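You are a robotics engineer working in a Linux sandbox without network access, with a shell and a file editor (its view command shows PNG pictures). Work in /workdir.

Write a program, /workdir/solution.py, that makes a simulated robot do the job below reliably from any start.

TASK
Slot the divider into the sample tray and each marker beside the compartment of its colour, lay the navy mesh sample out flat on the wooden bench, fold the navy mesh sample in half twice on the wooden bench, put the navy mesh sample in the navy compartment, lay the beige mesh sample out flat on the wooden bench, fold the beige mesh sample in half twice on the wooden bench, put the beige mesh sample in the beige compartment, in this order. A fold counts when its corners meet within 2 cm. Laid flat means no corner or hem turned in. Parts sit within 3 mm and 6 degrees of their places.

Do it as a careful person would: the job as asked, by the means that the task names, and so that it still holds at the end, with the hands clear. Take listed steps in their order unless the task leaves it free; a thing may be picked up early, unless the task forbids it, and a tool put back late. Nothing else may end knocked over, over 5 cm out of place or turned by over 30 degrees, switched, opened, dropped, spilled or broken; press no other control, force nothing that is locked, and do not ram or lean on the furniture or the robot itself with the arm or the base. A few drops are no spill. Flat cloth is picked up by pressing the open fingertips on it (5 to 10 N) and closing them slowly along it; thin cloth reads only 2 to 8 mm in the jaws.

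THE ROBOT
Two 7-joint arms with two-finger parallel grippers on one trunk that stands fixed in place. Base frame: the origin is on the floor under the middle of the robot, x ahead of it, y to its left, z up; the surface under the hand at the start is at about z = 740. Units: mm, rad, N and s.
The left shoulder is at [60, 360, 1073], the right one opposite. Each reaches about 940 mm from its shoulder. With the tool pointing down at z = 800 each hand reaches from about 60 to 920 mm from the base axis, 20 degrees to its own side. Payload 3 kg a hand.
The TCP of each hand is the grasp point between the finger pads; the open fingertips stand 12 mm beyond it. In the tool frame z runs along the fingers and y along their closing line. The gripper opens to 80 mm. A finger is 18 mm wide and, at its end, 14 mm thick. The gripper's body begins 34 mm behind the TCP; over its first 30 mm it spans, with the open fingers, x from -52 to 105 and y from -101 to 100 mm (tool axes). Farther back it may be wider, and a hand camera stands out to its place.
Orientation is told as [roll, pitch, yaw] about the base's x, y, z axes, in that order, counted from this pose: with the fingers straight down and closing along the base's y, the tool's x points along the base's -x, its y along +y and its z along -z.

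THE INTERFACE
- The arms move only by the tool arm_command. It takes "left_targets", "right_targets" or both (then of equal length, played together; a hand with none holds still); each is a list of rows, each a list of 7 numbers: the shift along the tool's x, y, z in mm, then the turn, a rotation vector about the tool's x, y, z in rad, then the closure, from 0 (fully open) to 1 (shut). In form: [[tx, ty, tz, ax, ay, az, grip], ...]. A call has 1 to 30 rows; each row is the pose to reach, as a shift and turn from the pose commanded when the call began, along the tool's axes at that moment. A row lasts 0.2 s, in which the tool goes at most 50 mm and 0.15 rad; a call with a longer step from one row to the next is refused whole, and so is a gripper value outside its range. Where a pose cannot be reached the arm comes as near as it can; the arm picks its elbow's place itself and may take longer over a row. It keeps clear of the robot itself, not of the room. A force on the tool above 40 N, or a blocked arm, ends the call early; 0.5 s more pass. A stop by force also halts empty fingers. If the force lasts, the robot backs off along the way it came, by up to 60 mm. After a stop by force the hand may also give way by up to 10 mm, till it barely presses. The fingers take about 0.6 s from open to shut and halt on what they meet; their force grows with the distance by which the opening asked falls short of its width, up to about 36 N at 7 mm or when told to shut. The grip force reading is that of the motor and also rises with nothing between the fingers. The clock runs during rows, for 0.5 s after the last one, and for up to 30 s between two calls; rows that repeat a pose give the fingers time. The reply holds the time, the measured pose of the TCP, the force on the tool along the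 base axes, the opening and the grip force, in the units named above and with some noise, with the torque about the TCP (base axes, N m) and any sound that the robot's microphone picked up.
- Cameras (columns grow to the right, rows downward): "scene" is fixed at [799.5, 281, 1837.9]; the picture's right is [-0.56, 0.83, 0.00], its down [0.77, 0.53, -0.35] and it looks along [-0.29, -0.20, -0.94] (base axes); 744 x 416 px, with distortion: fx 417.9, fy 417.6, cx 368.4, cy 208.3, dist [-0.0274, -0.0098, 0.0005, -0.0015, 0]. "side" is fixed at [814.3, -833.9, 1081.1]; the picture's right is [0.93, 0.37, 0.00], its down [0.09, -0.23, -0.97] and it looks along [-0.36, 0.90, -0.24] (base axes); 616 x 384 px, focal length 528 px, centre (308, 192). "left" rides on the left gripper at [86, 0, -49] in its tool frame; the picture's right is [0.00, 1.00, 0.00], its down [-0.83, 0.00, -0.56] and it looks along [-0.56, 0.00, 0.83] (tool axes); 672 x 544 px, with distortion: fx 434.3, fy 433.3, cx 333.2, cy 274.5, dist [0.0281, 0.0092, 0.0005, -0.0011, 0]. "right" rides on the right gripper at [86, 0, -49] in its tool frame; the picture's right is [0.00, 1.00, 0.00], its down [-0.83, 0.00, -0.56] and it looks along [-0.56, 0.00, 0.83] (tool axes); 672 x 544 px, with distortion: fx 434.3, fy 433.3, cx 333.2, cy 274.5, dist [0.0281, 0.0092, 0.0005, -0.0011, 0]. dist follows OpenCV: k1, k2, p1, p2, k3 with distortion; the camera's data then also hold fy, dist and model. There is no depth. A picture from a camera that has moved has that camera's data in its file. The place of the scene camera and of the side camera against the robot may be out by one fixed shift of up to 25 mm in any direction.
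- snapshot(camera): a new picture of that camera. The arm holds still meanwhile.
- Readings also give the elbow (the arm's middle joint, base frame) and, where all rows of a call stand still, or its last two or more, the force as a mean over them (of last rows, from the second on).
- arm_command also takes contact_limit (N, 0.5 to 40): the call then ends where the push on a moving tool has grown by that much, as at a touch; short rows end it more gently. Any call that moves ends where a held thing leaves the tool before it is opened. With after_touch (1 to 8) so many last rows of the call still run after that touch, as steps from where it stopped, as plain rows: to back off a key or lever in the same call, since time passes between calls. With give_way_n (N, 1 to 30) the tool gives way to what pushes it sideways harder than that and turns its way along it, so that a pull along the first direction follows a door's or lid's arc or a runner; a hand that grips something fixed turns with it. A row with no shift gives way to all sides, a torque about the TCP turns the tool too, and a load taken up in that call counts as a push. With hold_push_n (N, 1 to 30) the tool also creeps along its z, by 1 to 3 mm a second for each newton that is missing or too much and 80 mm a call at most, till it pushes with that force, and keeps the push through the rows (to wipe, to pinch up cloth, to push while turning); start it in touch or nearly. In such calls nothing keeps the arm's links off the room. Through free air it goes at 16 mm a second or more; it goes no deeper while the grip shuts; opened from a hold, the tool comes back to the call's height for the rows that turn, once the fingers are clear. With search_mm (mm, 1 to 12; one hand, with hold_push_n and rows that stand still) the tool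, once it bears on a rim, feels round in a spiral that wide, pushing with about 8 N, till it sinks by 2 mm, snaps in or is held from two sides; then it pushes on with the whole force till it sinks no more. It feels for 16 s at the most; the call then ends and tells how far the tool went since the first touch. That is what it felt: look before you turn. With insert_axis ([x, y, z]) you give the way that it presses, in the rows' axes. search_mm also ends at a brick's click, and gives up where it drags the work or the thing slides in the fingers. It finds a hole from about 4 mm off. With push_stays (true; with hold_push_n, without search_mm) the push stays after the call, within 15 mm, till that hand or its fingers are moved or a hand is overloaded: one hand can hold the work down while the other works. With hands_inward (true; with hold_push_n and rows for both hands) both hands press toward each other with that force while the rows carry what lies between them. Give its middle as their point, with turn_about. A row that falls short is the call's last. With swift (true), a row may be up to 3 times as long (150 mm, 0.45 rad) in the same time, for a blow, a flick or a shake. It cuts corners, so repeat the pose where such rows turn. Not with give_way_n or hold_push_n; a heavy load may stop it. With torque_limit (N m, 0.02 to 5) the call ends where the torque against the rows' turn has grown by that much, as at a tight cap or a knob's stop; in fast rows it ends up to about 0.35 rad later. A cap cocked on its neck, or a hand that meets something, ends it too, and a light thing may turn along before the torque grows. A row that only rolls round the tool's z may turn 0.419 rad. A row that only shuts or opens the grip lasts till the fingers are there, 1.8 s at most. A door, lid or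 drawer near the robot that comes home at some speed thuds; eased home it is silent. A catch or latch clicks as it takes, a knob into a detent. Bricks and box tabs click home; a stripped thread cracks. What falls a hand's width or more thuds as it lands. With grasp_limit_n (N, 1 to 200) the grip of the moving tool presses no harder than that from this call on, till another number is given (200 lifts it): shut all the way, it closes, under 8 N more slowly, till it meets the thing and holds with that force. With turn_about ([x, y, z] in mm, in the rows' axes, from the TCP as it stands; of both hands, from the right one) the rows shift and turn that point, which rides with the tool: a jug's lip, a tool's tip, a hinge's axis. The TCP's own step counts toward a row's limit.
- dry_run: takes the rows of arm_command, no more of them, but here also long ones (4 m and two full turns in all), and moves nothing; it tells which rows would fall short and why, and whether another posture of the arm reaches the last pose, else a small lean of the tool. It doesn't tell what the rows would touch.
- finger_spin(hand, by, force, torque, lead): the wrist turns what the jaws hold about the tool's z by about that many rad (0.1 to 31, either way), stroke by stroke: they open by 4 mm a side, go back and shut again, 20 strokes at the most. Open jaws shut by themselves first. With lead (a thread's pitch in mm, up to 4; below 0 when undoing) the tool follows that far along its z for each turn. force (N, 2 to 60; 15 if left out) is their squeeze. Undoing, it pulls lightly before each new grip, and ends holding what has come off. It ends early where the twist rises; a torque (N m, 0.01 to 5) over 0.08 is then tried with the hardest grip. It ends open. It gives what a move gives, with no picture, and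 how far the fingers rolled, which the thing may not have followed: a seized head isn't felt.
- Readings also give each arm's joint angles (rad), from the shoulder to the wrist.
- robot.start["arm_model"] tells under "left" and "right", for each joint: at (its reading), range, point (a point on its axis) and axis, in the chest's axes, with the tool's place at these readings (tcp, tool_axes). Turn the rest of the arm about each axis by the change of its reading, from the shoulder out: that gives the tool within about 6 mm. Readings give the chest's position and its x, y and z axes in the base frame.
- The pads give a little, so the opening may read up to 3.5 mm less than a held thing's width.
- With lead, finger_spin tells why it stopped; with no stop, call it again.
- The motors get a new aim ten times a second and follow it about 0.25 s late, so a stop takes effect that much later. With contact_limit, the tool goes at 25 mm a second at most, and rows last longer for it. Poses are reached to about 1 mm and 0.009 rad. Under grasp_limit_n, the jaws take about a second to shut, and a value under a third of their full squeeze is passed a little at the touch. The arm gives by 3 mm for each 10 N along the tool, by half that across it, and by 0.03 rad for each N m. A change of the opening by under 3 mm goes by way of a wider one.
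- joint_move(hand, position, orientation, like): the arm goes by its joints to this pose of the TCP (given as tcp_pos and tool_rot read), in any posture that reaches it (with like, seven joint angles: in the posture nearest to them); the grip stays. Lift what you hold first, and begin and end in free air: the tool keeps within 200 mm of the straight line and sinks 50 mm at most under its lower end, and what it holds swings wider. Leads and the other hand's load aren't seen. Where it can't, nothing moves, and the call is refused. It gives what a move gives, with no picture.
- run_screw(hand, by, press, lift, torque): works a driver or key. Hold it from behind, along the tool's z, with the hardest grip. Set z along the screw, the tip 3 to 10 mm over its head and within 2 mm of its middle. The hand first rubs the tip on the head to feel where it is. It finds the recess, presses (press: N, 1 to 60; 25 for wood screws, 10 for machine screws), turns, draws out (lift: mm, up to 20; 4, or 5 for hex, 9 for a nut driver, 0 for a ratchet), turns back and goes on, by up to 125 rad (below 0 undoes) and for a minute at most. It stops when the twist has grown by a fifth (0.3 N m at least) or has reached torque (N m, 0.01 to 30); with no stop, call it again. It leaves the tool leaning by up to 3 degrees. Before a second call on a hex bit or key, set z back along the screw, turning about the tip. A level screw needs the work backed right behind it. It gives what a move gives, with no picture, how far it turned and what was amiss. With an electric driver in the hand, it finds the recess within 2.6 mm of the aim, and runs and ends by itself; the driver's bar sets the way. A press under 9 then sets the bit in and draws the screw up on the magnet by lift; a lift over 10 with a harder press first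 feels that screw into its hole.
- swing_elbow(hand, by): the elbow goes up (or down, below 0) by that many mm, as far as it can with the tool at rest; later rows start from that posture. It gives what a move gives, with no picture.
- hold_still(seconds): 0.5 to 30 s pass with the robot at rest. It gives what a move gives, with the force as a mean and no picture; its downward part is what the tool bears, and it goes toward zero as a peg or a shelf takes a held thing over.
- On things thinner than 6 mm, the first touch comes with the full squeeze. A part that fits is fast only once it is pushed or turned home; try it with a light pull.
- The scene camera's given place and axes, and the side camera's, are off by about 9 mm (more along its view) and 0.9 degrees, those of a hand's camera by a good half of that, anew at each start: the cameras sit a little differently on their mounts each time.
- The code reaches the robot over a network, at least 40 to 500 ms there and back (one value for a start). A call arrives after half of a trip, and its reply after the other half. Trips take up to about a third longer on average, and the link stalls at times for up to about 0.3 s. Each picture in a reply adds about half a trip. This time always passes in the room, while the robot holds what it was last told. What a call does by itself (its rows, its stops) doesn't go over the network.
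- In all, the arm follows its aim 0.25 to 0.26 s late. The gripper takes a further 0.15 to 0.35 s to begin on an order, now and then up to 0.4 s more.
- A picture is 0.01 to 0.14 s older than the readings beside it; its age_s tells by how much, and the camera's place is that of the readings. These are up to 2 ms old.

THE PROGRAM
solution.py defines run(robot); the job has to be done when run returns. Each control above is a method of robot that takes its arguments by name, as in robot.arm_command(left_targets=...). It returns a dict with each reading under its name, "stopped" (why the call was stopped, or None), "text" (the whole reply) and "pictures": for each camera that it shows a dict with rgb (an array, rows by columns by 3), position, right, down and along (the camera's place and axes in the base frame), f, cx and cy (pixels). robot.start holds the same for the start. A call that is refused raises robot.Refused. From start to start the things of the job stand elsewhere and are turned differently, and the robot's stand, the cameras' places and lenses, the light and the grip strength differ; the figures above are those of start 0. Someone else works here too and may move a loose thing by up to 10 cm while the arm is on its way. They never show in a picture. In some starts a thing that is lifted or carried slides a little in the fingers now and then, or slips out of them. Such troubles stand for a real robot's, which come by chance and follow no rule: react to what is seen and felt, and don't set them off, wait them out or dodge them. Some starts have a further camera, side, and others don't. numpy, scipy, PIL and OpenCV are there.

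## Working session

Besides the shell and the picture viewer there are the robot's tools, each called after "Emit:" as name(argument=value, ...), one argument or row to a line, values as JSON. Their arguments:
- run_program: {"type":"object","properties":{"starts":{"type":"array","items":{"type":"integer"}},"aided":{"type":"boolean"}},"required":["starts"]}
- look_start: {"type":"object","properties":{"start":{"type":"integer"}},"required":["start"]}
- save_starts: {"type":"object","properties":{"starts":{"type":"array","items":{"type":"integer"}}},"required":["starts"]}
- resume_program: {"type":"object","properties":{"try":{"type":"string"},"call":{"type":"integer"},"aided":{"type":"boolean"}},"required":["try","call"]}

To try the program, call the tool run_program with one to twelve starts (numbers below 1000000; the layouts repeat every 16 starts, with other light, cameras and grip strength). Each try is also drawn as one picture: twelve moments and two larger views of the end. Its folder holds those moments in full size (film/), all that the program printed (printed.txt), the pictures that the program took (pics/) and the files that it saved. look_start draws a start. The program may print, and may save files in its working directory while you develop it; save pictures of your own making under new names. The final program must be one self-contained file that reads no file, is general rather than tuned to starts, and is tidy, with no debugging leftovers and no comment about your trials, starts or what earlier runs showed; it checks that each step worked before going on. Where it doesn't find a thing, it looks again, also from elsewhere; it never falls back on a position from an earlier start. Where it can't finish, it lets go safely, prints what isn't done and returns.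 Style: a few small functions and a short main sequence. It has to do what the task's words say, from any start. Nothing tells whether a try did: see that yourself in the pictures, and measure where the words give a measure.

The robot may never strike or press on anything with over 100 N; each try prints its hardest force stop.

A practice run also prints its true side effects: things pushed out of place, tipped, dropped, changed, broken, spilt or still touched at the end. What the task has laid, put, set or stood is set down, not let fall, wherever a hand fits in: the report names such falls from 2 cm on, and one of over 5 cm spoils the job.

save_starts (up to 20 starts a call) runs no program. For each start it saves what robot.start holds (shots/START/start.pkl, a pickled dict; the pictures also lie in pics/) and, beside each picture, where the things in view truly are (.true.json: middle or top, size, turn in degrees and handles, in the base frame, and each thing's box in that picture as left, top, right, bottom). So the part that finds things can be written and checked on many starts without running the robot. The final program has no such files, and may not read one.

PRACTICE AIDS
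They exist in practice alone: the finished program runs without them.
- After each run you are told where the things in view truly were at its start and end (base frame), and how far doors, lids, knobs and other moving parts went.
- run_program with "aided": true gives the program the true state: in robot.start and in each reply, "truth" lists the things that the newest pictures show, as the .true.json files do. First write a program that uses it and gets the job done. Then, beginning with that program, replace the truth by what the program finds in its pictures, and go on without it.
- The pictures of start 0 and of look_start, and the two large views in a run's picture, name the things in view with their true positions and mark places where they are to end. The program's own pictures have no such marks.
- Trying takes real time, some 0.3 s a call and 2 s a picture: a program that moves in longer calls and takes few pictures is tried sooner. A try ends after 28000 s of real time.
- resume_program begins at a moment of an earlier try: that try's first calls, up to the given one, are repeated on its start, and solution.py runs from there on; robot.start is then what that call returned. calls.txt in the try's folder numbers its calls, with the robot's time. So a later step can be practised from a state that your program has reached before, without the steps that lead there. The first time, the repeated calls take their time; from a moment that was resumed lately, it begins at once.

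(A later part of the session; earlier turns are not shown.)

```bash
cd /workdir; sed -n 1,290p lib/70_fold.py
```

```text
# ---------------------------------------------------------------- pinching cloth

P = dict(side=32, free=20, aim=-5, try2=[(64, 6, 62, 9), (58, 6, 68, 9), (52, 8, 72, 10)], top=(42, 2.5),
         try4=[(60, 7, 76, 14), (60, 10, 78, 16), (55, 8, 78, 18)], short2=7, bias2=1, free4=26, tol1=17, tol2=17, tol3=19)
SHUT = 1.2
FOLD_ASIDE = 75      # the folding is done this far to the left of where the sample lies flat
PATIENCE = 3000      # after so long, nothing new is begun
READING = {0: (2.2, 30), 1: (2.2, 7.7), 2: (7.7, 15), 4: (14, 30)}     # the jaws' opening with so many layers pinched


class Pinch(NamedTuple):
    point: np.ndarray       # where the open fingers come down
    yaw: float
    gap: float
    slide: np.ndarray       # the hand moves by this while it shuts, so that the inner finger stays put
    edges: np.ndarray = None    # a point on each edge of the corner that it goes by


def corner_pinch(corner, leg, yaw):
    """A pinch that closes along one leg of a corner, with the hand turned near to a yaw."""
    hem, side = corner.legs[leg], corner.legs[1 - leg]
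    return Pinch(corner.point + P['side'] * hem + 15 * side, wrap(bearing(hem) - np.pi / 2, np.pi, yaw), 50, 19 * hem,
                 corner.point + 25 * corner.legs)


def all_pinches(sample, missed):
    """Pinches at the corners and at smooth places near the outline, each with its worth; none near a missed one."""
    folded = sample.is_folded()
    pinches = [(100 + corner.clear, corner_pinch(corner, leg, 0)) for corner in sample.corners for leg in np.flatnonzero(corner.smooth)
               if corner.point[2] < BENCH + 8 or not folded]
    spots = grid(sample.middle, 280, 14)
    spots = spots[abs(sample.value(sample.depth, spots) - 41 - 16 * folded) < 19]
    for yaw in np.arange(-3, 3) * np.pi / 6:
        smooth = spots[sample.smooth(spots, np.tile(heading(yaw + np.pi / 2), (len(spots), 1)), 38)]
        pinches += [(np.clip(3 * (BENCH + 25 - spot[2]), 0, 60), Pinch(spot, yaw, 56 - 10 * folded, np.zeros(3)))
                    for spot in (sample.lifted(smooth) if len(smooth) else ())]
    return [(worth, pinch) for worth, pinch in pinches if all(span(pinch.point, spot) > 35 for spot in missed)]


def thread_pairs(sample, missed):
    """Pairs of pinches at the ends of long threads, the best first: low, and near a hem unless another lies under it."""
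    pairs, wanted, gap = [], *((56, P['top'][0]) if sample.is_folded() else (15, 50))
    for worth, ends, inward in sample.threads(max(wanted, 40)):
        slide = np.clip(span(*ends) / 2 - 109, 0, gap / 2 - 6)
        if all(span(end, spot) > 25 for end in ends for spot in missed):
            worth -= 0.5 * abs(sample.value(sample.depth, ends.mean(0)) - wanted) + 3 * ends[:, 2].sum()
            pairs.append((worth, [Pinch(end, bearing(way) - np.pi / 2, gap, slide * way) for end, way in zip(ends, inward)]))
    return [pair for _, pair in sorted(pairs, key=lambda pair: -pair[0])]


def wide_pairs(sample, missed, whim, random):
    """Pairs of pinches far apart, the best first: at corners as far as there are any; whim varies the choice."""
    choices = all_pinches(sample, missed)
    points = np.reshape([pinch.point for _, pinch in choices], (-1, 3))
    worths = [worth for worth, _ in choices] + whim * np.sin(points @ heading(random.uniform(0, 7)) / 40 + random.uniform(0, 7))
    lengths = np.linalg.norm(points - points[:, None], axis=2)
    scores = np.triu(lengths + worths + worths[:, None]) * (lengths > 225)
    return [[choices[k][1] for k in divmod(index, len(choices))] for index in np.argsort(-scores, None)[:min(9000, np.count_nonzero(scores))]]


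def bulk(yaw, direction):
    """How far a hand stands out from its TCP in a direction."""
    x, y, _ = direction @ tool(yaw)
    return max(101 * abs(y) + 52 * abs(x), 105 * x + 45 * abs(y))


class Folder:
    """Lays out, folds and stows the samples, on the bare part of the bench to the left of the tray."""

    def __init__(self, cell):
        self.cell, self.arms = cell, cell.arms
        self.random = np.random.default_rng(0)
        rim = cell.tray[0] + lattice([-205, 205], [-155, 155], [0]) @ cell.tray[1].T
        self.side = rim[:, 1].max() + 218
        self.front = self.find_front(rim[:, 0].min())
        self.middle = vec(self.front + 207, self.side, BENCH)
        self.arms.parking["left"][:2] = self.front + 120, self.side + 465
        self.last_seen = {"navy": self.middle + [-30, 305, 0], "beige": self.middle + [260, 345, 0]}
        # An arm cannot fold tighter than 345 mm from its shoulder; nearer than that, the hands lean outward.
        aside = np.clip(self.arms.shoulder("left")[1] - abs(self.side) - 150, 0, 345)
        short = np.sqrt(345 ** 2 - aside ** 2) + self.arms.shoulder("left")[0] - self.front - 72
        self.lean = np.clip(short / 207, 0, 0.35)
        self.grips = {}
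        self.failed = []        # the hands whose last pinch missed
        log('zone', self.front, self.side, self.lean)

    def check_clock(self):
        if self.arms.now["time"] > PATIENCE:
            raise Trouble("the samples are taking too long")

    def find_front(self, beyond):
        """The x of the bench's front edge: the first long line on the robot's side of a given x."""
        line, xs = Shape([(vec(0, -300, 0), vec(0, 300, 0), UP, UP)], 8), np.arange(beyond - 15, beyond - 300, -1.0)
        for back in (0, 100, -60):
            view = self.arms.look("right", vec(beyond - back, self.side - 150, BENCH), 500, 0.05)
            if view:
                scores = line.score([view], *combine(lattice(xs, [self.side - 150], [BENCH]), yawed(np.arange(-3, 4) / 100)))
                scores = scores.reshape(len(xs), -1).max(1)
                if scores.max() > 0.55:
                    first = np.argmax(scores > 0.55)
                    return xs[first + scores[first:first + 6].argmax()]
        raise Trouble("the bench's edge was not found")

    def scan(self, colour, spot, distance, reach, yaw=0.0):
        """What pictures from above a spot show of a sample, or None."""
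        hand = "left" if spot[1] > self.side - 60 else "right"
        self.arms.park(OTHER[hand])
        views = self.arms.scan(hand, spot, distance, 0.12, -SIDE[hand] * yaw)
        sample = views and Sample(views, colour, spot, reach, spot[2])
        if sample and sample.area > 2000:
            show(sample, colour)
            return sample
        return None

    def see(self, colour, distance=490, height=3):
        """The whole sample from above; looks where it was last, then all over the bench."""
        spots = sorted(lattice((self.front + 150, self.front + 420), self.side + np.arange(-700, 400, 330), [BENCH]),
                       key=lambda spot: span(spot, self.last_seen[colour]))
        for spot in [self.last_seen[colour]] + spots:
            for far, yaw in ((distance, 0), (500, 0), (500, 1.3), (600, 0)):
                sample = self.scan(colour, at(spot, BENCH + height), far, 330, yaw)
                if (not sample or sample.area < 18000) and self.unsnag(colour):
                    return self.see(colour)
                if not sample:
                    break
                centred = far > 450 and span(spot, sample.middle) < 40
                spot = self.last_seen[colour] = sample.middle
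                if sample.whole or centred:
                    return sample
        raise Trouble(f"the {colour} sample was not found")

    def grip(self, yaw):
        return tool(yaw, self.lean * np.cos(yaw))

    def can_pinch(self, pinches):
        return all(pinch.point[0] - abs(np.sin(pinch.yaw)) * pinch.gap / 2 > self.front + 12
                   and self.arms.reaches(hand, at(pinch.point, z), self.grip(pinch.yaw))
                   for hand, pinch in pinches.items() for z in (BENCH + TIP, BENCH + 180))

    def keeps_arms_apart(self, pinches):
        return self.arms.apart({hand: (at(pinch.point, BENCH + TIP), self.grip(pinch.yaw)) for hand, pinch in pinches.items()}) > 222

    def holding(self):
        return [hand for hand in HANDS if self.arms.gap[hand] < SHUT + 0.1 and self.arms.width(hand) > READING[0][0]]

    def still_there(self, hand, pinch, colour):
        """Whether a look from just above shows the cloth where it is to be pinched."""
        near = Sample([self.arms.photo(hand)], colour, pinch.point, 130, pinch.point[2])
        if pinch.edges is None or not near.area:
            return near.value(near.mask, grid(pinch.point, 20, 10)).mean() > 0.3
        off = [np.linalg.norm((near.outline - point)[:, :2], axis=1).min() for point in pinch.edges]
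        log('still', hand, np.array(off))
        return max(off) < 14

    def pinch(self, pinches, colour, force=6, layers=0):
        """Presses the open fingertips on the cloth and closes them along it.

        Tells whether every hand holds it, and by that many layers if a number is given.
        """
        arms, between = self.arms, np.mean([pinch.point for pinch in pinches.values()], 0)
        self.failed = list(pinches)
        for hand in HANDS:
            if hand not in pinches or any(span(arms.pos(hand), pinches[other].point) < 300 for other in pinches if other != hand):
                arms.park(hand)
        axes = {hand: tool(pinch.yaw) if layers > 1 else self.grip(pinch.yaw) for hand, pinch in pinches.items()}
        for hand, pinch in pinches.items():
            if not any(arms.travel(hand, at(pinch.point + aside, BENCH + height), axes[hand])
                       for aside, height in (((pinch.point - between) * 0.35 + [30, 0, 0], 220), (vec(30, 0, 0), 220), (0, 180))):
                return False

        def over(height):
            return {hand: at(pinch.point, BENCH + height) - axes[hand][:, 2] * TIP for hand, pinch in pinches.items()}

        arms.glide({hand: [(pos - [20 * (layers > 1), 0, 0], axes[hand], 80)] for hand, pos in over(120).items()})
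        if not all(self.still_there(hand, pinch, colour) for hand, pinch in pinches.items()):
            return False
        arms.glide({hand: [(pos, axes[hand], pinches[hand].gap)] for hand, pos in over(33).items()}, step=20)
        arms.glide({hand: [(pos, axes[hand])] for hand, pos in over(5 + 9 * self.lean).items()}, step=5, contact_limit=4)
        arms.glide({hand: [(None,)] for hand in pinches}, rows=4, hold_push_n=force)
        arms.glide({hand: [(arms.pos(hand) + pinch.slide, None, SHUT)] for hand, pinch in pinches.items()}, rows=14, hold_push_n=force)
        log('pinched', [arms.width(hand) for hand in pinches], [arms.pos(hand).round().tolist() for hand in pinches], force, layers)
        self.failed = [hand for hand in pinches if not READING[layers][0] < arms.width(hand) < READING[layers][1]]
        if not self.failed:
            return True
        self.unpinch({hand: -pinch.slide for hand, pinch in pinches.items()}, max(pinch.gap for pinch in pinches.values()), 3)
        return False

    def release(self, hands, gap=50):
        """Opens the fingers and lifts the hands off."""
        arms = self.arms
        arms.glide({hand: [(None, None, gap)] for hand in hands})
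        arms.glide({hand: [(arms.pos(hand) + UP * 30,), (arms.pos(hand) + UP * 170, None, 80)] for hand in hands}, step=25)

    def unpinch(self, slides, gap, force):
        """The pinch in reverse: presses the fingertips on the cloth and opens them along it, which draws the pleat out."""
        arms = self.arms
        arms.glide({hand: [(None,)] for hand in slides}, rows=4, hold_push_n=force)
        arms.glide({hand: [(arms.pos(hand) + slide, None, gap)] for hand, slide in slides.items()}, rows=12, hold_push_n=force)
        self.release(slides, gap)

    def unsnag(self, colour):
        """If the sample has caught on an open finger: draws it out on the bench, holds it down with the other hand and pulls free."""
        arms = self.arms
        hand = next((hand for hand in HANDS if arms.pos(hand)[2] > BENCH + 200 and arms.photo(hand).cloth_at_fingers()), None)
        if not hand:
            return False
        self.check_clock()
        log('SNAG', hand)
        other, out, spot = OTHER[hand], vec(0, SIDE[hand], 0), self.middle + [0, 40, 0]
        arms.park(other)
        arms.travel(hand, spot - out * 170 + UP * 400, tool())
        arms.move(hand, spot + out * 110 + UP * 35, step=25)
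        if arms.travel(other, spot - out * 110 + UP * 70, tool()):
            arms.move(other, gap=30)
            arms.touch(other, spot - out * 110, limit=14)
        arms.touch(hand, arms.pos(hand) + out * 40 + UP * 90, limit=self.random.uniform(10, 25))
        self.release([other])
        self.last_seen[colour] = spot
        return True

    def set_down(self):
        """Lays the sample on the bench from wherever the hands hold it, and lets go."""
        arms = self.arms
        for goal in (self.middle + [80, 0, 0], self.middle, None, None):
            hands = self.holding()
            for hand in HANDS:
                if hand not in hands and arms.gap[hand] < 40:
                    arms.move(hand, gap=80)
                    arms.park(hand)
            if not hands:
                return
            between = np.mean([arms.pos(hand) for hand in hands], 0)
            shift = at(between if goal is None else goal, BENCH + 32) - between
            if arms.glide({hand: [(arms.pos(hand) + shift * [0.8, 0.8, 0.5],), (arms.pos(hand) + shift,)] for hand in hands}, step=25) \
                    and all(arms.pos(hand)[2] < BENCH + 45 for hand in hands):
                break
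        self.release(hands)

    # ------------------------------------------------------------ both hands together

    def width(self):
        return span(self.arms.pos("left"), self.arms.pos("right"))

    def sweep(self, way, width, aside=0, step=32, **options):
        """Takes both hands, side by side, through places given from the middle of the bare place, outward and up."""
        self.arms.glide({hand: [(self.middle + [x, aside + SIDE[hand] * width / 2, z], self.grips[hand]) for x, z in way] for hand in HANDS},
                        step=step, **options)
        return len(self.holding()) == 2 and all(abs(self.arms.pos(hand)[2] - BENCH - way[-1][1]) < 12 for hand in HANDS)

    def hang(self, pinches, place, most, aside=0):
        """Lifts the cloth in both hands and draws it taut, up to a width; returns how far apart they are, or 0 if one lost it."""
        arms, width = self.arms, self.width()
        start, angle = (arms.pos("left") + arms.pos("right")) / 2, bearing(arms.pos("left") - arms.pos("right"))
        shift, turn, ways = self.middle + [place[0], aside, place[1]] - start, wrap(np.pi / 2 - angle), {}
        for hand, pinch in pinches.items():
            yaw = 0 if abs(pinch.yaw + turn) < 0.5 else pinch.yaw + turn
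            ways[hand] = [(start + shift * [u, u, rise] + heading(angle + turn * u) * SIDE[hand] * width / 2,
                           spin([0, self.lean * u, 0]) @ tool(pinch.yaw + (yaw - pinch.yaw) * u, self.lean * np.cos(pinch.yaw) * (1 - u)))
                          for u, rise in ((0, 0.1), (0.3, 0.45), (0.65, 0.8), (1, 1))]
            self.grips[hand] = ways[hand][-1][1]
        held = arms.glide(ways, step=32) and len(self.holding()) == 2
        if held and most > width + 3:
            held = self.sweep([place], most, aside, step=4, contact_limit=2.5)
            log('taut', held, width, self.width())
            width = self.width() - 5 * bool(arms.now["stopped"])
        return width if held else 0

    def land(self, middle, along, forward, width, floor):
        """Brings a long hem down to just over its place and opens the fingers there, so that the pleats can spring open."""
        arms, axes = self.arms, self.grip(bearing(along) - np.pi / 2)

        def pose(hand, height, short):
            return at(middle + along * SIDE[hand] * width / 2 - forward * short, floor + height) - axes[:, 2] * TIP, axes

        arms.glide({hand: [pose(hand, *step) for step in ((40, 13), (abs(P['free']) + 3, 2), (abs(P['free']), 0))] for hand in HANDS}, step=8)
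        if P['free'] < 0:
            return self.unpinch({hand: along * SIDE[hand] * 22 for hand in HANDS}, 54, 2)
        self.release(HANDS, 76)

    # ------------------------------------------------------------ laying flat

    def hem_pinches(self, sample, ways, missed=()):
        """Pinches for the ends of a long hem, and the first of these ways (1 is outward) that it can be laid by it."""
        for way in ways:
            for a, b in sample.long_hems():
                (left, left_leg), (right, right_leg) = [(a, 0), (b, 1)][::-way]
                yaw = wrap(bearing(left.point - right.point) - np.pi / 2)
                pinches = {"left": corner_pinch(left, left_leg, yaw), "right": corner_pinch(right, right_leg, yaw)}
                fresh = all(sum(span(pinch.point, spot) < 20 for spot in missed) < 2 for pinch in pinches.values())
                if abs(yaw) < 1.3 and fresh and self.can_pinch(pinches) and self.keeps_arms_apart(pinches):
```

```bash
cd /workdir; sed -n 290,540p lib/70_fold.py; cat lib/80_main.py; cat exp/xlib.py exp/g7.py exp/boot.py exp/f3.py
```

```text
                if abs(yaw) < 1.3 and fresh and self.can_pinch(pinches) and self.keeps_arms_apart(pinches):
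                    return pinches, way
        return None, 0

    def first_workable(self, pairs):
        """The first pair of pinches that the two hands can make together, or None."""
        far, close = {hand: [] for hand in HANDS}, []
        for pair in pairs:
            pair = sorted(pair, key=lambda pinch: -pinch.point[1])
            way = pair[0].point - pair[1].point
            if way[1] < 0.3 * span(way) or any(span(way, other) < 12 for other in close) \
                    or any(span(pinch.point, spot) < 12 for hand, pinch in zip(HANDS, pair) for spot in far[hand]):
                continue
            pair = {hand: pinch._replace(yaw=wrap(pinch.yaw, np.pi, bearing(way) - np.pi / 2 - 0.6 * SIDE[hand]))
                    for hand, pinch in zip(HANDS, pair)}
            room = span(*(pinch.point + pinch.slide for pinch in pair.values()))
            if room > 10 + sum(bulk(pinch.yaw, -SIDE[hand] * unit(way)) for hand, pinch in pair.items()):
                failing = [hand for hand in HANDS if not self.can_pinch({hand: pair[hand]})]
                if failing:
                    far[failing[0]].append(pair[failing[0]].point)
                elif self.keeps_arms_apart(pair):
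                    return pair
                else:
                    close.append(way)
        return None

    def drag(self, sample, colour, missed, shake_out):
        """Draws the sample by one hand onto the bare place: along the bench, or after lifting it till it hangs.

        Returns the place of the pinch if that missed.
        """
        arms, way = self.arms, self.middle - sample.middle
        low = way[1] < 205 and (span(way) > 150 or not shake_out)
        way = unit(way) if span(way) > 150 else heading(self.random.choice([-1, 1]) * np.pi / 2)
        goal = at(self.middle + [0, 25, 0] + way * [100, 170, 0], BENCH + 28)
        for _, pinch in sorted(all_pinches(sample, missed), key=lambda choice: -choice[1].point @ way * low - choice[0])[:60]:
            for hand in sorted(HANDS, key=lambda hand: span(arms.shoulder(hand), pinch.point)):
                if self.can_pinch({hand: pinch}) and arms.reaches(hand, goal, self.grip(pinch.yaw)):
                    log('drag', hand, low, pinch.point, goal)
                    if not self.pinch({hand: pinch}, colour, 5, int(not low and len(missed) < 2)):
                        return [pinch.point]
                    start = arms.pos(hand)
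                    middle = [start + UP * 20, vec(goal[0], start[1], BENCH + 55)] if low else \
                        [start + UP * 400, at(self.middle - way * [60, 190, 0], BENCH + 440)]
                    if arms.glide({hand: [(pos,) for pos in (*middle, goal)]}, step=30) and arms.pos(hand)[2] < BENCH + 45:
                        self.release([hand])
                    self.set_down()
                    self.last_seen[colour] = self.middle
                    return []
        if not missed:
            raise Trouble(f"the {colour} sample is out of reach")
        return []

    def lay_by_hem(self, width, way):
        """Draws the hanging sample down onto the bare place, outward (1) or toward the robot (-1)."""
        if self.sweep([(way * x, z) for x, z in ((-182, 310), (-122, 273), (10, 135), (110, 62))], width):
            self.land(self.middle + [135 * way, 0, 0], vec(0, 1, 0), vec(way, 0, 0), width, BENCH)

    def lay_flat(self, colour):
        """Spreads the sample out; returns the pinches for the hem by which it can be folded.

        By both corners of a long hem it falls flat. By the ends of a long thread it trails such a hem.
        By any two places far apart, or by one corner, it mostly shows such a thread.
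        """
        way, missed, spreads = 1, [], 0
        while True:
            self.check_clock()
            sample = self.see(colour)
            near, _ = self.hem_pinches(sample, [-1], missed)
            if near and sample.is_flat() and span(sample.middle, self.middle) < 120:
                return near
            hem, way = (None, 0) if sample.is_folded() else self.hem_pinches(sample, [-way, way] if way else [-1, 1], missed)
            pinches, layers, threads = hem, 1, [] if hem else thread_pairs(sample, missed)
            if not hem and spreads < 4 and sample.middle[1] > self.side - 205:
                pinches = self.first_workable(threads)
                off = span(sample.middle, self.middle)
                if not pinches and off < (340 if sample.area < 0.7 * LONG * SHORT else 150) and not sample.is_folded():
                    pinches, layers = self.first_workable(wide_pairs(sample, missed, 25 * spreads, self.random)), 0
            log('lay', 'hem' if hem else 'drag' if not pinches else 'thread' if layers else 'wide', way, len(threads))
            if not pinches:
                miss = self.drag(sample, colour, missed, spreads > 0 or sample.area < 0.7 * LONG * SHORT)
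                missed, spreads = (missed + miss, spreads) if miss else ([], 0)
            elif self.pinch(pinches, colour, 6 if hem or not layers else P['top'][1] if sample.is_folded() else 4, layers * (len(missed) < 5)):
                taut = LONG - 2 * P['side'] - 36
                width = self.hang(pinches, (-175 * way, 350), taut) if hem else self.hang(pinches, (-140, 390), 470, 27)
                if hem and width > taut - 22:
                    self.lay_by_hem(width, way)
                elif width and self.sweep([(-170, 380), (-175, 320), (-110, 240), (15, 110), (120, 32)], width - 4, 27):
                    self.release(HANDS)
                self.set_down()
                self.last_seen[colour], missed, spreads = self.middle, [], spreads + (not hem)
            else:
                missed += [pinches[hand].point for hand in self.failed]

    # ------------------------------------------------------------ folding

    def corner_below(self, hand, colour):
        """The corner of the lower half that lies before a hand, or None."""
        spot = at(self.arms.pos(hand) + [-50, 52 * SIDE[hand], 0], BENCH + 3)
        near = Sample([self.arms.photo(hand)], colour, spot, 130)
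        corners = [corner for corner in near.corners if span(corner.point, spot) < 55 and corner.legs.sum(0) @ [1, -SIDE[hand], 0] > 1.9]
        log('below', hand, [(corner.point - spot)[:2].round().tolist() for corner in corners])
        return min(corners, key=lambda corner: corner.point[0]).point if corners else None

    def inspect(self, colour, lower, legs, layers, floor=BENCH):
        """Looks at a fold's open corner: returns its outermost place, and how far the top layer is inside the lowest.

        Where the top layer hides the others, it goes by where they were seen before. None if the corner is not neat.
        """
        near = self.scan(colour, at(lower + legs.sum(0) * 20, floor + 3.6 * layers), 230, 110)
        if not near or not grown(near.mask, -25).any():
            return None
        level = np.percentile(near.height[grown(near.mask, -25)], 20)
        top, outer = near.top_corner(lower, legs, level, level - 1.5 if layers == 2 else np.inf), near.outer_corner(lower, legs)
        if top is None or outer is None:
            log('inspect none', 's%02d' % NSHOW[0], top, outer)
            return None
        top, outer = top - 3 * legs.sum(0), near.lifted(outer, 5 * legs.sum(0))
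        beyond, expected = (top - outer) @ legs.T, (top - lower) @ legs.T
        hump = near.value(near.height, top + lattice(*[np.arange(6, 90 - 10 * layers, 4)] * 2) @ legs).max() - level
        log('inspect', layers, 's%02d' % NSHOW[0], 'beyond', beyond.round(), 'exp', expected.round(), 'hump', round(hump), 'z', round(top[2] - floor), round(level - floor))
        neat = hump < 6 + 2.5 * layers and level < floor + 3.6 * layers + 5
        return (outer, np.where(beyond > 3, beyond, np.minimum(beyond, expected))) if neat else None

    def lower_corners(self, colour, width):
        """Brings the hem back over the lower half till both hands see its corners; returns them, or None."""
        corners = dict.fromkeys(HANDS)
        for place in ((-12, 80), (-34, 70)):
            if self.sweep([place], width, FOLD_ASIDE, step=20):
                corners = {hand: self.corner_below(hand, colour) if corner is None else corner for hand, corner in corners.items()}
                if all(corner is not None for corner in corners.values()):
                    return list(corners.values()) if abs(span(*corners.values()) - LONG) < 15 else None
        return None

    def fold_first(self, colour, hem):
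        """Hangs the flat sample by its near hem, lays the lower half out and brings the hem back over it.

        Returns the strip's open corners, the left one first, or None if they do not meet.
        """
        if not self.pinch(hem, colour):
            return None
        width = self.hang(hem, (-160, 310), 0, FOLD_ASIDE)
        self.last_seen[colour] = self.middle + [20, FOLD_ASIDE, 0]
        if width and self.sweep([(-158, 305), (-105, 278), (-45, 242), (75, 155), (58, 128)], width, FOLD_ASIDE, step=28):
            below = self.lower_corners(colour, width)
            if below:
                along = unit(below[0] - below[1])
                across = np.cross(along, UP)
                self.land(np.mean(below, 0) + across * 13 + along * P['aim'], along, -across, width, BENCH + 3)
                log('fold1', width, span(*below), *below, P['side'], P['free'])
                ends = [self.inspect(colour, corner, np.array([across, -SIDE[hand] * along]), 2) for hand, corner in zip(HANDS, below)]
                return [end[0] for end in ends] if all(end and span(end[1]) < P['tol1'] for end in ends) else None
            if self.sweep([(60, 200), (175, 350)], width, step=25) and self.sweep([(175, 345)], width, rows=6):
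                self.lay_by_hem(width, -1)
                self.last_seen[colour] = self.middle
        self.set_down()
        return None

    def pinch_end(self, hand, colour, corner, legs, layers, floor=BENCH):
        """Pinches all layers at the open end of a folded sample; returns the TCP's place along the corner's legs, or None."""
        for across, edge, gap, force in P['try%d' % layers]:
            slide = gap / 2 - 2.2 * layers
            pinch = Pinch(at(corner + [across, edge + gap / 2] @ legs, floor + 3.6 * layers), wrap(bearing(legs[0]), np.pi), gap,
                          legs[1] * slide, corner + 25 * legs)
            if self.pinch({hand: pinch}, colour, force, layers):
                return vec(across, edge + gap / 2 + slide)
            end = self.inspect(colour, corner, legs, layers, floor)
            if not end or span(np.maximum(end[1], 0)) > P['tol%d' % (layers // 2)] or span(end[0], corner) > 25:
                break
            corner = end[0]
        return None

    def fold_second(self, colour, left, right):
        """Lays the strip's left half over its right half; returns the open corner and its legs, or None if the corners do not meet."""
        arms, along = self.arms, unit(left - right)
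        legs = np.array([np.cross(along, UP), along])
        held = self.pinch_end("left", colour, left, legs * [[1], [-1]], 2)
        if held is None:
            return None
        start, axes = arms.pos("left"), arms.axes("left")
        end = at(right + (held + [P['bias2'], P['short2']]) @ legs, start[2])
        self.last_seen[colour] = right + [75, 95] @ legs
        way = ((.04, 22), (.25, 76), (.5, 135), (.62, 122), (.76, 85), (.88, 48), (.96, 32), (1, 26))
        if not arms.glide({"left": [(start + (end - start) * share + UP * rise, axes) for share, rise in way]}, step=21) or not self.holding():
            self.set_down()
            return None
        self.release(["left"], 78)
        end = self.inspect(colour, right, legs, 4)
        log('fold2', end and (end[0] - right) @ legs.T)
        oblique(self, colour, right)
        return (end[0], legs) if end and span(end[1]) < P['tol2'] else None

    def carry_stack(self, colour, corner, legs, floor, goal, home, new_floor):
        """Takes the folded sample by its open end and lays it with its open corner at a goal; tells whether it got there."""
        arms = self.arms
        held = self.pinch_end("right", colour, corner, legs, 4, floor)
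        if held is None:
            return False
        start, axes = arms.pos("right"), tool(bearing(home[0]))
        end = at(goal + held @ home, start[2] + new_floor - floor)
        self.last_seen[colour] = goal + [75, 95] @ home
        way = [(start + legs[1] * along + UP * rise,) for along, rise in ((10, 40), (50, 140), (60, 210))]
        way += [(end + home[1] * along + UP * rise, axes) for along, rise in ((95, 210), (95, 128))]
        if not arms.glide({"right": way}, step=28) or not self.holding():
            self.set_down()
            return False
        keep('hang%02d' % (NOB[0] + 1), arms.photo("right"))
        if P['free4'] > 0:
            arms.glide({"right": [(end + home[1] * along + UP * rise, axes) for along, rise in ((45, 70), (8, P['free4'] + 8), (0, P['free4']))]}, step=14)
            self.release(["right"], 80)
        else:
            arms.glide({"right": [(end + home[1] * along + UP * rise, axes) for along, rise in ((45, 70), (0, 30), (0, 9))]}, step=14)
            self.unpinch({"right": -home[1] * 29}, 76, -P['free4'])
        return True

    def stow(self, colour, corner, legs):
        """Lays the folded sample into its compartment; tells whether it lies there, still folded."""
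        self.cell.check_tray()
        centre, frame = self.cell.tray
        home = frame.T[:2] * np.sign(frame[0, 0])
        goal = centre + frame @ COMPARTMENT[colour] - [78, 94] @ home
        if not self.carry_stack(colour, corner, legs, BENCH, goal, home, BENCH + 6):
            return False
        sample = self.see(colour, 330, 20)
        inside = abs((sample.lifted(sample.outline[::10]) - centre) @ frame - COMPARTMENT[colour])[:, :2].max(0)
        end = self.inspect(colour, goal, home, 4, BENCH + 6)
        log('stowed', inside, np.percentile(sample.height[sample.mask], [20, 50, 99]) - BENCH, end and (end[0] - goal) @ home.T)
        oblique(self, colour, goal)
        return bool(end) and span(np.maximum(end[1], 0)) < P['tol3'] and (inside < [100, 120]).all()

    def finish(self, colour):
        """Lays a sample flat, folds it twice and stows it; begins anew where a step comes out badly."""
        while True:
            hem = self.lay_flat(colour)
            log('FLAT', colour, time.time() - self.arms.robot.t0)
            strip = self.fold_first(colour, hem)
            log('STRIP', bool(strip))
            stack = strip and self.fold_second(colour, *strip)
            log('STACK', bool(stack))
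            if stack and self.stow(colour, *stack):
                log('STOWED', colour, time.time() - self.arms.robot.t0)
                return


# ---------------------------------------------------------------- the job

def clear_hands(arms):
    """Sets down whatever a hand still holds, and takes both hands out of the way."""
    for hand in HANDS:
        if arms.gap[hand] < 2 < arms.width(hand):
            arms.touch(hand, at(arms.pos(hand), BENCH + TIP + 8))
        arms.move(hand, gap=min(80, arms.width(hand) + 30))
        arms.park(hand)


def run(robot):
    cell = Cell(robot)
    to_do = [f"slot the {name}" for name in NAME.values()] + [f"lay out, fold and stow the {colour} sample" for colour in COMPARTMENT]
    try:
        cell.survey_tray()
        cell.survey_left()
        for k, name in enumerate(NAME):
            cell.slot(name, list(NAME)[k + 1:])
            to_do.pop(0)
        log('RIGID', time.time() - robot.t0)
        folder = Folder(cell)
        to_do.append("check that the parts are still in their slots")
        for colour in COMPARTMENT:
            folder.finish(colour)
            to_do.pop(0)
        cell.check_parts()
        print("Done.")
    except (Trouble, robot.Refused) as why:
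        print(f"Stopped: {why}. Not done: {'; '.join(to_do)}.")
    clear_hands(cell.arms)
V4 = {'A': ((60, 7, 76, 14), 26), 'B': ((60, 7, 76, 14), -2), 'C': ((60, 14, 78, 14), 26), 'D': ((60, 7, 76, 14), 17), 'E': ((66, 3, 72, 14), 22)}
def shuttle(f, colour, stack, names):
    """stack on the bench -> tray -> bench ..., as long as it stays neat"""
    corner, legs = stack; floor = BENCH; bench = (corner.copy(), legs.copy())
    centre, frame = f.cell.tray; home = frame.T[:2] * np.sign(frame[0, 0]); goal = centre + frame @ COMPARTMENT[colour] - [78, 94] @ home
    for n in names:
        P['try4'][0], P['free4'] = V4[n]
        g, h, nf = (goal, home, BENCH + 6) if floor == BENCH else (*bench, BENCH)
        if not f.carry_stack(colour, corner, legs, floor, g, h, nf):
            log('SHUTTLE', n, 'nopinch'); return
        end = f.inspect(colour, g, h, 4, nf)
        log('SHUTTLE', n, 's%02d' % NSHOW[0], NOB[0] + 1, nf - BENCH, end and (end[0] - g) @ h.T, end and end[1])
        oblique(f, colour, g)
        if not end or span(np.maximum(end[1], 0)) > 24: return
        corner, legs, floor = end[0], h, nf
def boot(robot, state=True):
    robot.start = {**pickle.load(open('/workdir/shots/%d/start.pkl' % startno(), 'rb')), **robot.start}
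    c = Cell(robot)
    if not state: return c
    c.tray, lens, front = pickle.load(open('/workdir/state5.pkl', 'rb'))
    for h in HANDS: c.arms.lens[h][:] = lens[h]
    Folder.find_front = lambda s, b: front
    return c, Folder(c)
V4 = {'A': ((60, 7, 76, 14), 26), 'B': ((60, 7, 76, 14), -2), 'C': ((60, 14, 78, 14), 26), 'D': ((60, 7, 76, 14), 17), 'E': ((66, 3, 72, 14), 22)}
def shuttle(f, colour, stack, names):
    """stack on the bench -> tray -> bench ..., as long as it stays neat"""
    corner, legs = stack; floor = BENCH; bench = (corner.copy(), legs.copy())
    centre, frame = f.cell.tray; home = frame.T[:2] * np.sign(frame[0, 0]); goal = centre + frame @ COMPARTMENT[colour] - [78, 94] @ home
    for n in names:
        P['try4'][0], P['free4'] = V4[n]
        g, h, nf = (goal, home, BENCH + 6) if floor == BENCH else (*bench, BENCH)
        if not f.carry_stack(colour, corner, legs, floor, g, h, nf):
            log('SHUTTLE', n, 'nopinch'); return
        end = f.inspect(colour, g, h, 4, nf)
        log('SHUTTLE', n, 's%02d' % NSHOW[0], NOB[0] + 1, nf - BENCH, end and (end[0] - g) @ h.T, end and end[1])
        oblique(f, colour, g)
        if not end or span(np.maximum(end[1], 0)) > 24: return
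        corner, legs, floor = end[0], h, nf
@guarded
def run(robot):
    global LIMIT; LIMIT = 1000
    c, f = boot(robot); colour = 'navy'; f.last_seen[colour] = f.middle + [0, 27, 0]
    P.update(tol1=22, tol2=30)
    hem = f.lay_flat(colour)
    strip = f.fold_first(colour, hem); log('STRIP', strip)
    stack = strip and f.fold_second(colour, *strip); log('STACK', stack)
    if stack: shuttle(f, colour, stack, 'AAA')
def boot(robot, state=True):
    robot.start = {**pickle.load(open('/workdir/shots/%d/start.pkl' % startno(), 'rb')), **robot.start}
    c = Cell(robot)
    if not state: return c
    c.tray, lens, front = pickle.load(open('/workdir/state5.pkl', 'rb'))
    for h in HANDS: c.arms.lens[h][:] = lens[h]
    Folder.find_front = lambda s, b: front
    return c, Folder(c)
job = run
@guarded
def run(robot):
    global LIMIT; LIMIT = 4200
    k = startno()
    P.update(tol2=22, tol3=25, side=[40, 46][k % 2], inward=[24, 31][k // 2 % 2], open4=[0, 0, 8][k % 3])
    if k // 4 % 2: P['try2'][0] = (64, 10, 62, 9)
    log('P', P['side'], P['inward'], P['try2'][0], P['open4'])
    job(robot); log('DONE', time.time() - robot.t0)
```

```bash
cd /workdir; ls runs | tail -5; ls runs/047*; grep -v '^  #' runs/047*/log.txt; cat t33.py; cat kv.py; cat ci.py
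```

```text
046_start320
046_start321
046_start322
046_start323
047_start5
calls.txt
film
film.png
hang02.pkl
log.txt
ob01.pkl
ob02.pkl
pics
printed.txt
s01.jpg
s01_0.pkl
s01_1.pkl
s01_2.pkl
s02.jpg
s02_0.pkl
s02_1.pkl
s02_2.pkl
s03.jpg
s03_0.pkl
s03_1.pkl
s03_2.pkl
s04.jpg
s04_0.pkl
s04_1.pkl
s04_2.pkl
s05.jpg
s05_0.pkl
s05_1.pkl
s05_2.pkl
solution.py
zone 263.142 22.46 0.069
see s01 navy 110767 True [433.0, 16.0] 378 301 90.0 [120, 120, 120, 120] FLAT
still left [0.84, 1.43]
still right [0.57, 1.42]
pinched [4.6, 4.0] [[299.0, 152.0, 757.0], [300.0, -114.0, 756.0]] 6 0
below left [[1.0, -0.0]]
below right [[3.0, -6.0]]
fold1 266.9 376.124 [409.14, 282.24, 743.0] [410.86, -93.88, 743.0] 32 20
inspect 2 s02 beyond [3.0, 9.0] exp [2.0, 8.0] hump 10 z 9 7
inspect 2 s03 beyond [2.0, 7.0] exp [1.0, 8.0] hump 6 z 8 8
STRIP [array([407.23124302, 283.32582087, 745.49707031]), array([409.87288298, -93.09769822, 745.35900879])]
still left [1.74, 0.32]
pinched [8.7] [[472.0, 221.0, 758.0]] 9 2
inspect 4 s04 beyond [2.0, 8.0] exp [2.0, -7.0] hump 2 z 13 13
fold2 [-0.08, -15.14]
oblique 1
STACK (array([ 409.90088009, -108.23950508,  750.13317871]), array([[ 0.99997538,  0.00701756, -0.        ],
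       [-0.00701756,  0.99997538,  0.        ]]))
still right [1.93, 1.91]
pinched [16.1] [[471.0, -34.0, 763.0]] 14 4
inspect none s05 None [376.14, -419.15, 760.4]
SHUTTLE A s05 2 6.0 None None
oblique 2
# all close-ups + obliques + hang pictures of one run dir
exec(open('kv.py').read()); import sys
r=glob.glob('runs/'+sys.argv[1]+'*')[0]; ims=[]
for l in lines(r):
    if l.startswith('inspect'):
        n=re.search(r's\d\d',l).group(); ims.append(tag(crop(f'{r}/{n}_0.pkl',(60,400,110,560),(400,300)),l[8:42].replace('.0',''),0.7))
    if l.startswith('oblique'):
        n=int(l.split()[1])
        if os.path.exists(f'{r}/hang{n:02d}.pkl'): ims.append(tag(crop(f'{r}/hang{n:02d}.pkl',(100,544,40,630),(400,300)),'hang',0.7))
        ims.append(tag(crop(f'{r}/ob{n:02d}.pkl',(60,400,110,560),(400,300)),l,0.7))
sheet(ims,5,w=380)
exec(open('/workdir/sv.py').read())
def kv(p):
    v=pickle.load(open(p,'rb')); K=v['inner']
    return View(dict(rgb=v['rgb'],position=v['place'],right=v['frame'][:,0],down=v['frame'][:,1],along=v['frame'][:,2],f=K[0,0],fy=K[1,1],cx=K[0,2],cy=K[1,2]),v['lens'])
import re, os
def hm(m,lo,span): return cv2.applyColorMap((np.clip((m.height-lo)/span,0,1)*255).astype(np.uint8),cv2.COLORMAP_TURBO)[...,::-1]
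def gam(v): r=v.rgb; return 255*(r/255)**(0.6 if np.median(r[150:350,250:420])<110 else 1.3)
def crop(p,box=(90,390,130,530),size=(280,210)):
    if not os.path.exists(p): return np.zeros((size[1],size[0],3))
    return cv2.resize(gam(kv(p))[box[0]:box[1],box[2]:box[3]],size,interpolation=cv2.INTER_AREA)
def smp(pre,c,reach,z):
    V=[kv(f'{pre}_{k}.pkl') for k in range(3)]
    return Sample(V,c,V[0].on_plane(V[0].inner[:2,2]-[0,55],z)[0],reach,z)
import glob
def pic(run,L,i,g=0.65):
    n=sum(' snap ' in l for l in L[:i]); fs=sorted((f for f in glob.glob(f'{run}/pics/*.png') if not os.path.basename(f).startswith('000')),key=lambda f:int(os.path.basename(f).split('_')[0]))
    return 255*(cv2.imread(fs[n-1])[...,::-1]/255.)**g
def tag(im,t,s=1.2):
    im=np.clip(im,0,255).astype(np.uint8).copy(); cv2.putText(im,str(t),(4,int(28*s)),0,s,(255,0,0),max(1,int(2.2*s))); return im
def lines(run): return open(run+'/log.txt').read().split('\n')
# ci.py RUN regex cols w : raw close-ups of inspect scans
exec(open('kv.py').read()); import sys
ims=[]
for r in sorted(glob.glob(f'runs/{sys.argv[1]}_*')):
    for l in lines(r):
        if re.match(sys.argv[2],l):
            n=re.search(r's\d\d',l).group(); v=kv(f'{r}/{n}_0.pkl')
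            b=re.search(r'beyond (\[.*?\])',l).group(1).replace('.0','').replace(' ','')
            ims.append(tag(cv2.resize(gam(v)[90:370,170:500],(330,280)),r[-3:]+n+b,0.8))
sheet(ims,int(sys.argv[3]),w=int(sys.argv[4])); print(len(ims))
```

```bash
cd /workdir; python3 t33.py 047_start5 2>&1 | tail -3; ls -la v/a.png; cat lib/50_cell.py | sed -n 1,110p
```

```text
-rw-r--r-- 1 agent agent 1019182 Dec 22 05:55 v/a.png
# ---------------------------------------------------------------- fitting out the tray

# A marker's and the divider's way into the slot: shifts of the lowest corner along and across it, pitch and roll.
ENTRY = np.array([[(-4, -3.5, .12, .22), (-4, 1, .12, .22), (-4, 2.5, .12, 0), (3, 2.5, .12, 0), (3.5, 2.5, 0, 0)],
                  [(-3, -2.5, .05, .3), (3, -2.5, .05, .3), (3, -2.5, -.02, .3), (3, 1.5, -.02, .3), (3, 2.5, 0, 0)]])


class Cell:
    """The robot at the bench, with what it has seen of the tray and the parts."""

    def __init__(self, robot):
        self.arms = Arms(robot)
        self.tray = None
        self.parts = {}
        self.last_seen = {}
        self.misses = []

    def survey_tray(self):
        """Finds the tray and, from several sides of it, how the right camera sits on its mount."""
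        arms = self.arms
        arms.park("left")
        for x, y in ((600, -330), (600, 50), (560, -700), (600, -330)):
            view = arms.look("right", vec(x, y, BENCH), 620, 0.42)
            pose = view and tray_in(view)
            if not pose:
                continue
            views = [view] + [arms.look("right", pose[0], *how) for how in ((480, 0.2, 0), (380, 0.3, 1.57), (420, 0.4, -0.9))]
            views = [view for view in views if view]
            seeds = [TRAY.fit([view], *TRAY.hunt([view], pose[0][None], pose[1][None], [10, 10, 6, .02, .02, .03]),
                              range(6), signed=True) for view in views]
            self.tray = TRAY.fit(views, at(pose[0], BENCH), yawed(bearing(pose[1][:, 0])), [0, 1, 5],
                                 [arms.lens["right"]], True, seeds)
            log('tray', self.tray[0], np.degrees(bearing(self.tray[1][:, 0])), [round(float(TRAY.score([view], *self.tray)), 2) for view in views])
            if len(views) > 2 and min(TRAY.score([view], *self.tray) for view in views) > 0.5:
                return
            arms.lens["right"][:] = 0
        raise Trouble("the tray was not found")

    def survey_left(self):
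        """Finds, from the tray, how the left camera sits on its mount."""
        arms = self.arms
        arms.park("right")
        for how in ((560, 0.6, -1.2), (620, 0.7, -1.0), (520, 0.7, -1.4)):
            view = arms.look("left", self.tray[0] + [0, 60, 0], *how)
            if view:
                seed = TRAY.hunt([view], self.tray[0][None], self.tray[1][None], [10, 10, 6, .02, .02, .03])
                TRAY.fit([view], *self.tray, [], [arms.lens["left"]], True, [TRAY.fit([view], *seed, range(6), signed=True)])
                log('left lens', arms.lens['left'] * [100, 100, 100, 1, 1, 1], TRAY.score([view], *self.tray))
                if TRAY.score([view], *self.tray) > 0.5:
                    break
                arms.lens["left"][:] = 0
        arms.park("left")

    def check_tray(self):
        """Looks where the tray stands now, and returns the picture."""
        for how in ((450, 0.2, 0.0), (560, 0.3, 1.2), (600, 0.4, -0.6)):
            view = self.arms.look("right", self.tray[0], *how)
            pose = view and (tray_near(view, *self.tray, 8) or tray_near(view, *self.tray, 120))
            if pose:
                self.tray = pose
                return view
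        raise Trouble("the tray was lost from sight")

    def doubt(self, places):
        """What speaks against a part being at each place: the tray's wood is there, or a grasp there came to nothing."""
        inside = clearance(places, fixed_boxes(self.tray)[:4]) < 1.5
        return inside + sum(0.1 * (np.linalg.norm(places - place, axis=-1) < 15) for place in self.misses)

    def find_parts(self, name, others):
        """Looks for a part, first where it was last, then all over the bench; notes the others seen with it."""
        first = at(self.last_seen.get(name, self.tray[0] + [130, 350, 0]), BENCH)
        spots = sorted(self.tray[0] + lattice((-120, 180), (-250, 50, 350, 650), [0]), key=lambda spot: span(spot, first))
        for k, spot in enumerate(([first] * 2 + spots) * 2):
            if k == 10:
                self.misses = []
            ways = ((450, 0.45, 0.3), (380, 0.5, 1.2), (420, 0.55, -0.4)) if k != 1 else ((300, 0.3, 0), (330, 0.4, 1.7), (330, 0.6, 0.7))
            views = [view for view in (self.arms.look("right", spot, *how) for how in ways) if view]
            for level in () if len(views) < 2 else (5,) if name == "divider" else (5, 27, 16):
                pose = search_part(views, name, spot, level, self.doubt, 0.64 + 0.1 * (level > 5) - 0.08 * (k >= 10))
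                if pose:
                    found = {other: search_part(views, other, spot, 5, self.doubt, 0.66) for other in others}
                    for each, pose in {**found, name: pose}.items():
                        if pose:
                            self.parts[each], self.last_seen[each] = pose, pose[0]
                            log('found', each, pose[0], pose[1][2], *truth(each, pose))
                    return views
        raise Trouble(f"the {NAME[name]} was not found")

    def obstacles(self, name):
        return fixed_boxes(self.tray) + [(*pose, SIZE[other]) for other, pose in self.parts.items() if other != name]

    def free_spot(self, room):
        """A bare place on the bench beside the tray."""
        wanted = at(self.tray[0] + [-70, 330, 0], BENCH)
        spots, view = grid(wanted, 120, 10), self.arms.look("right", wanted, 520, 0.1)
        if view is None:
            raise Trouble("no place to put a part down is in view")
        spot = spots[np.argmax(np.minimum(view.room_at(spots), room) - 0.1 * np.linalg.norm(spots - wanted, axis=1))]
        log('free', spot - wanted, view.room_at(spots).max())
        return spot

    def holds(self, hand, grasp):
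        return abs(self.arms.width(hand) - grasp.width + 1) < 3

    def let_go(self, hand, gap):
        arms = self.arms
        arms.move(hand, gap=gap, rows=2)
        arms.glide({hand: [(arms.pos(hand) - arms.axes(hand)[:, 2] * 25,), (arms.pos(hand) - arms.axes(hand)[:, 2] * 25 + UP * 50,)]},
                   step=15)
```

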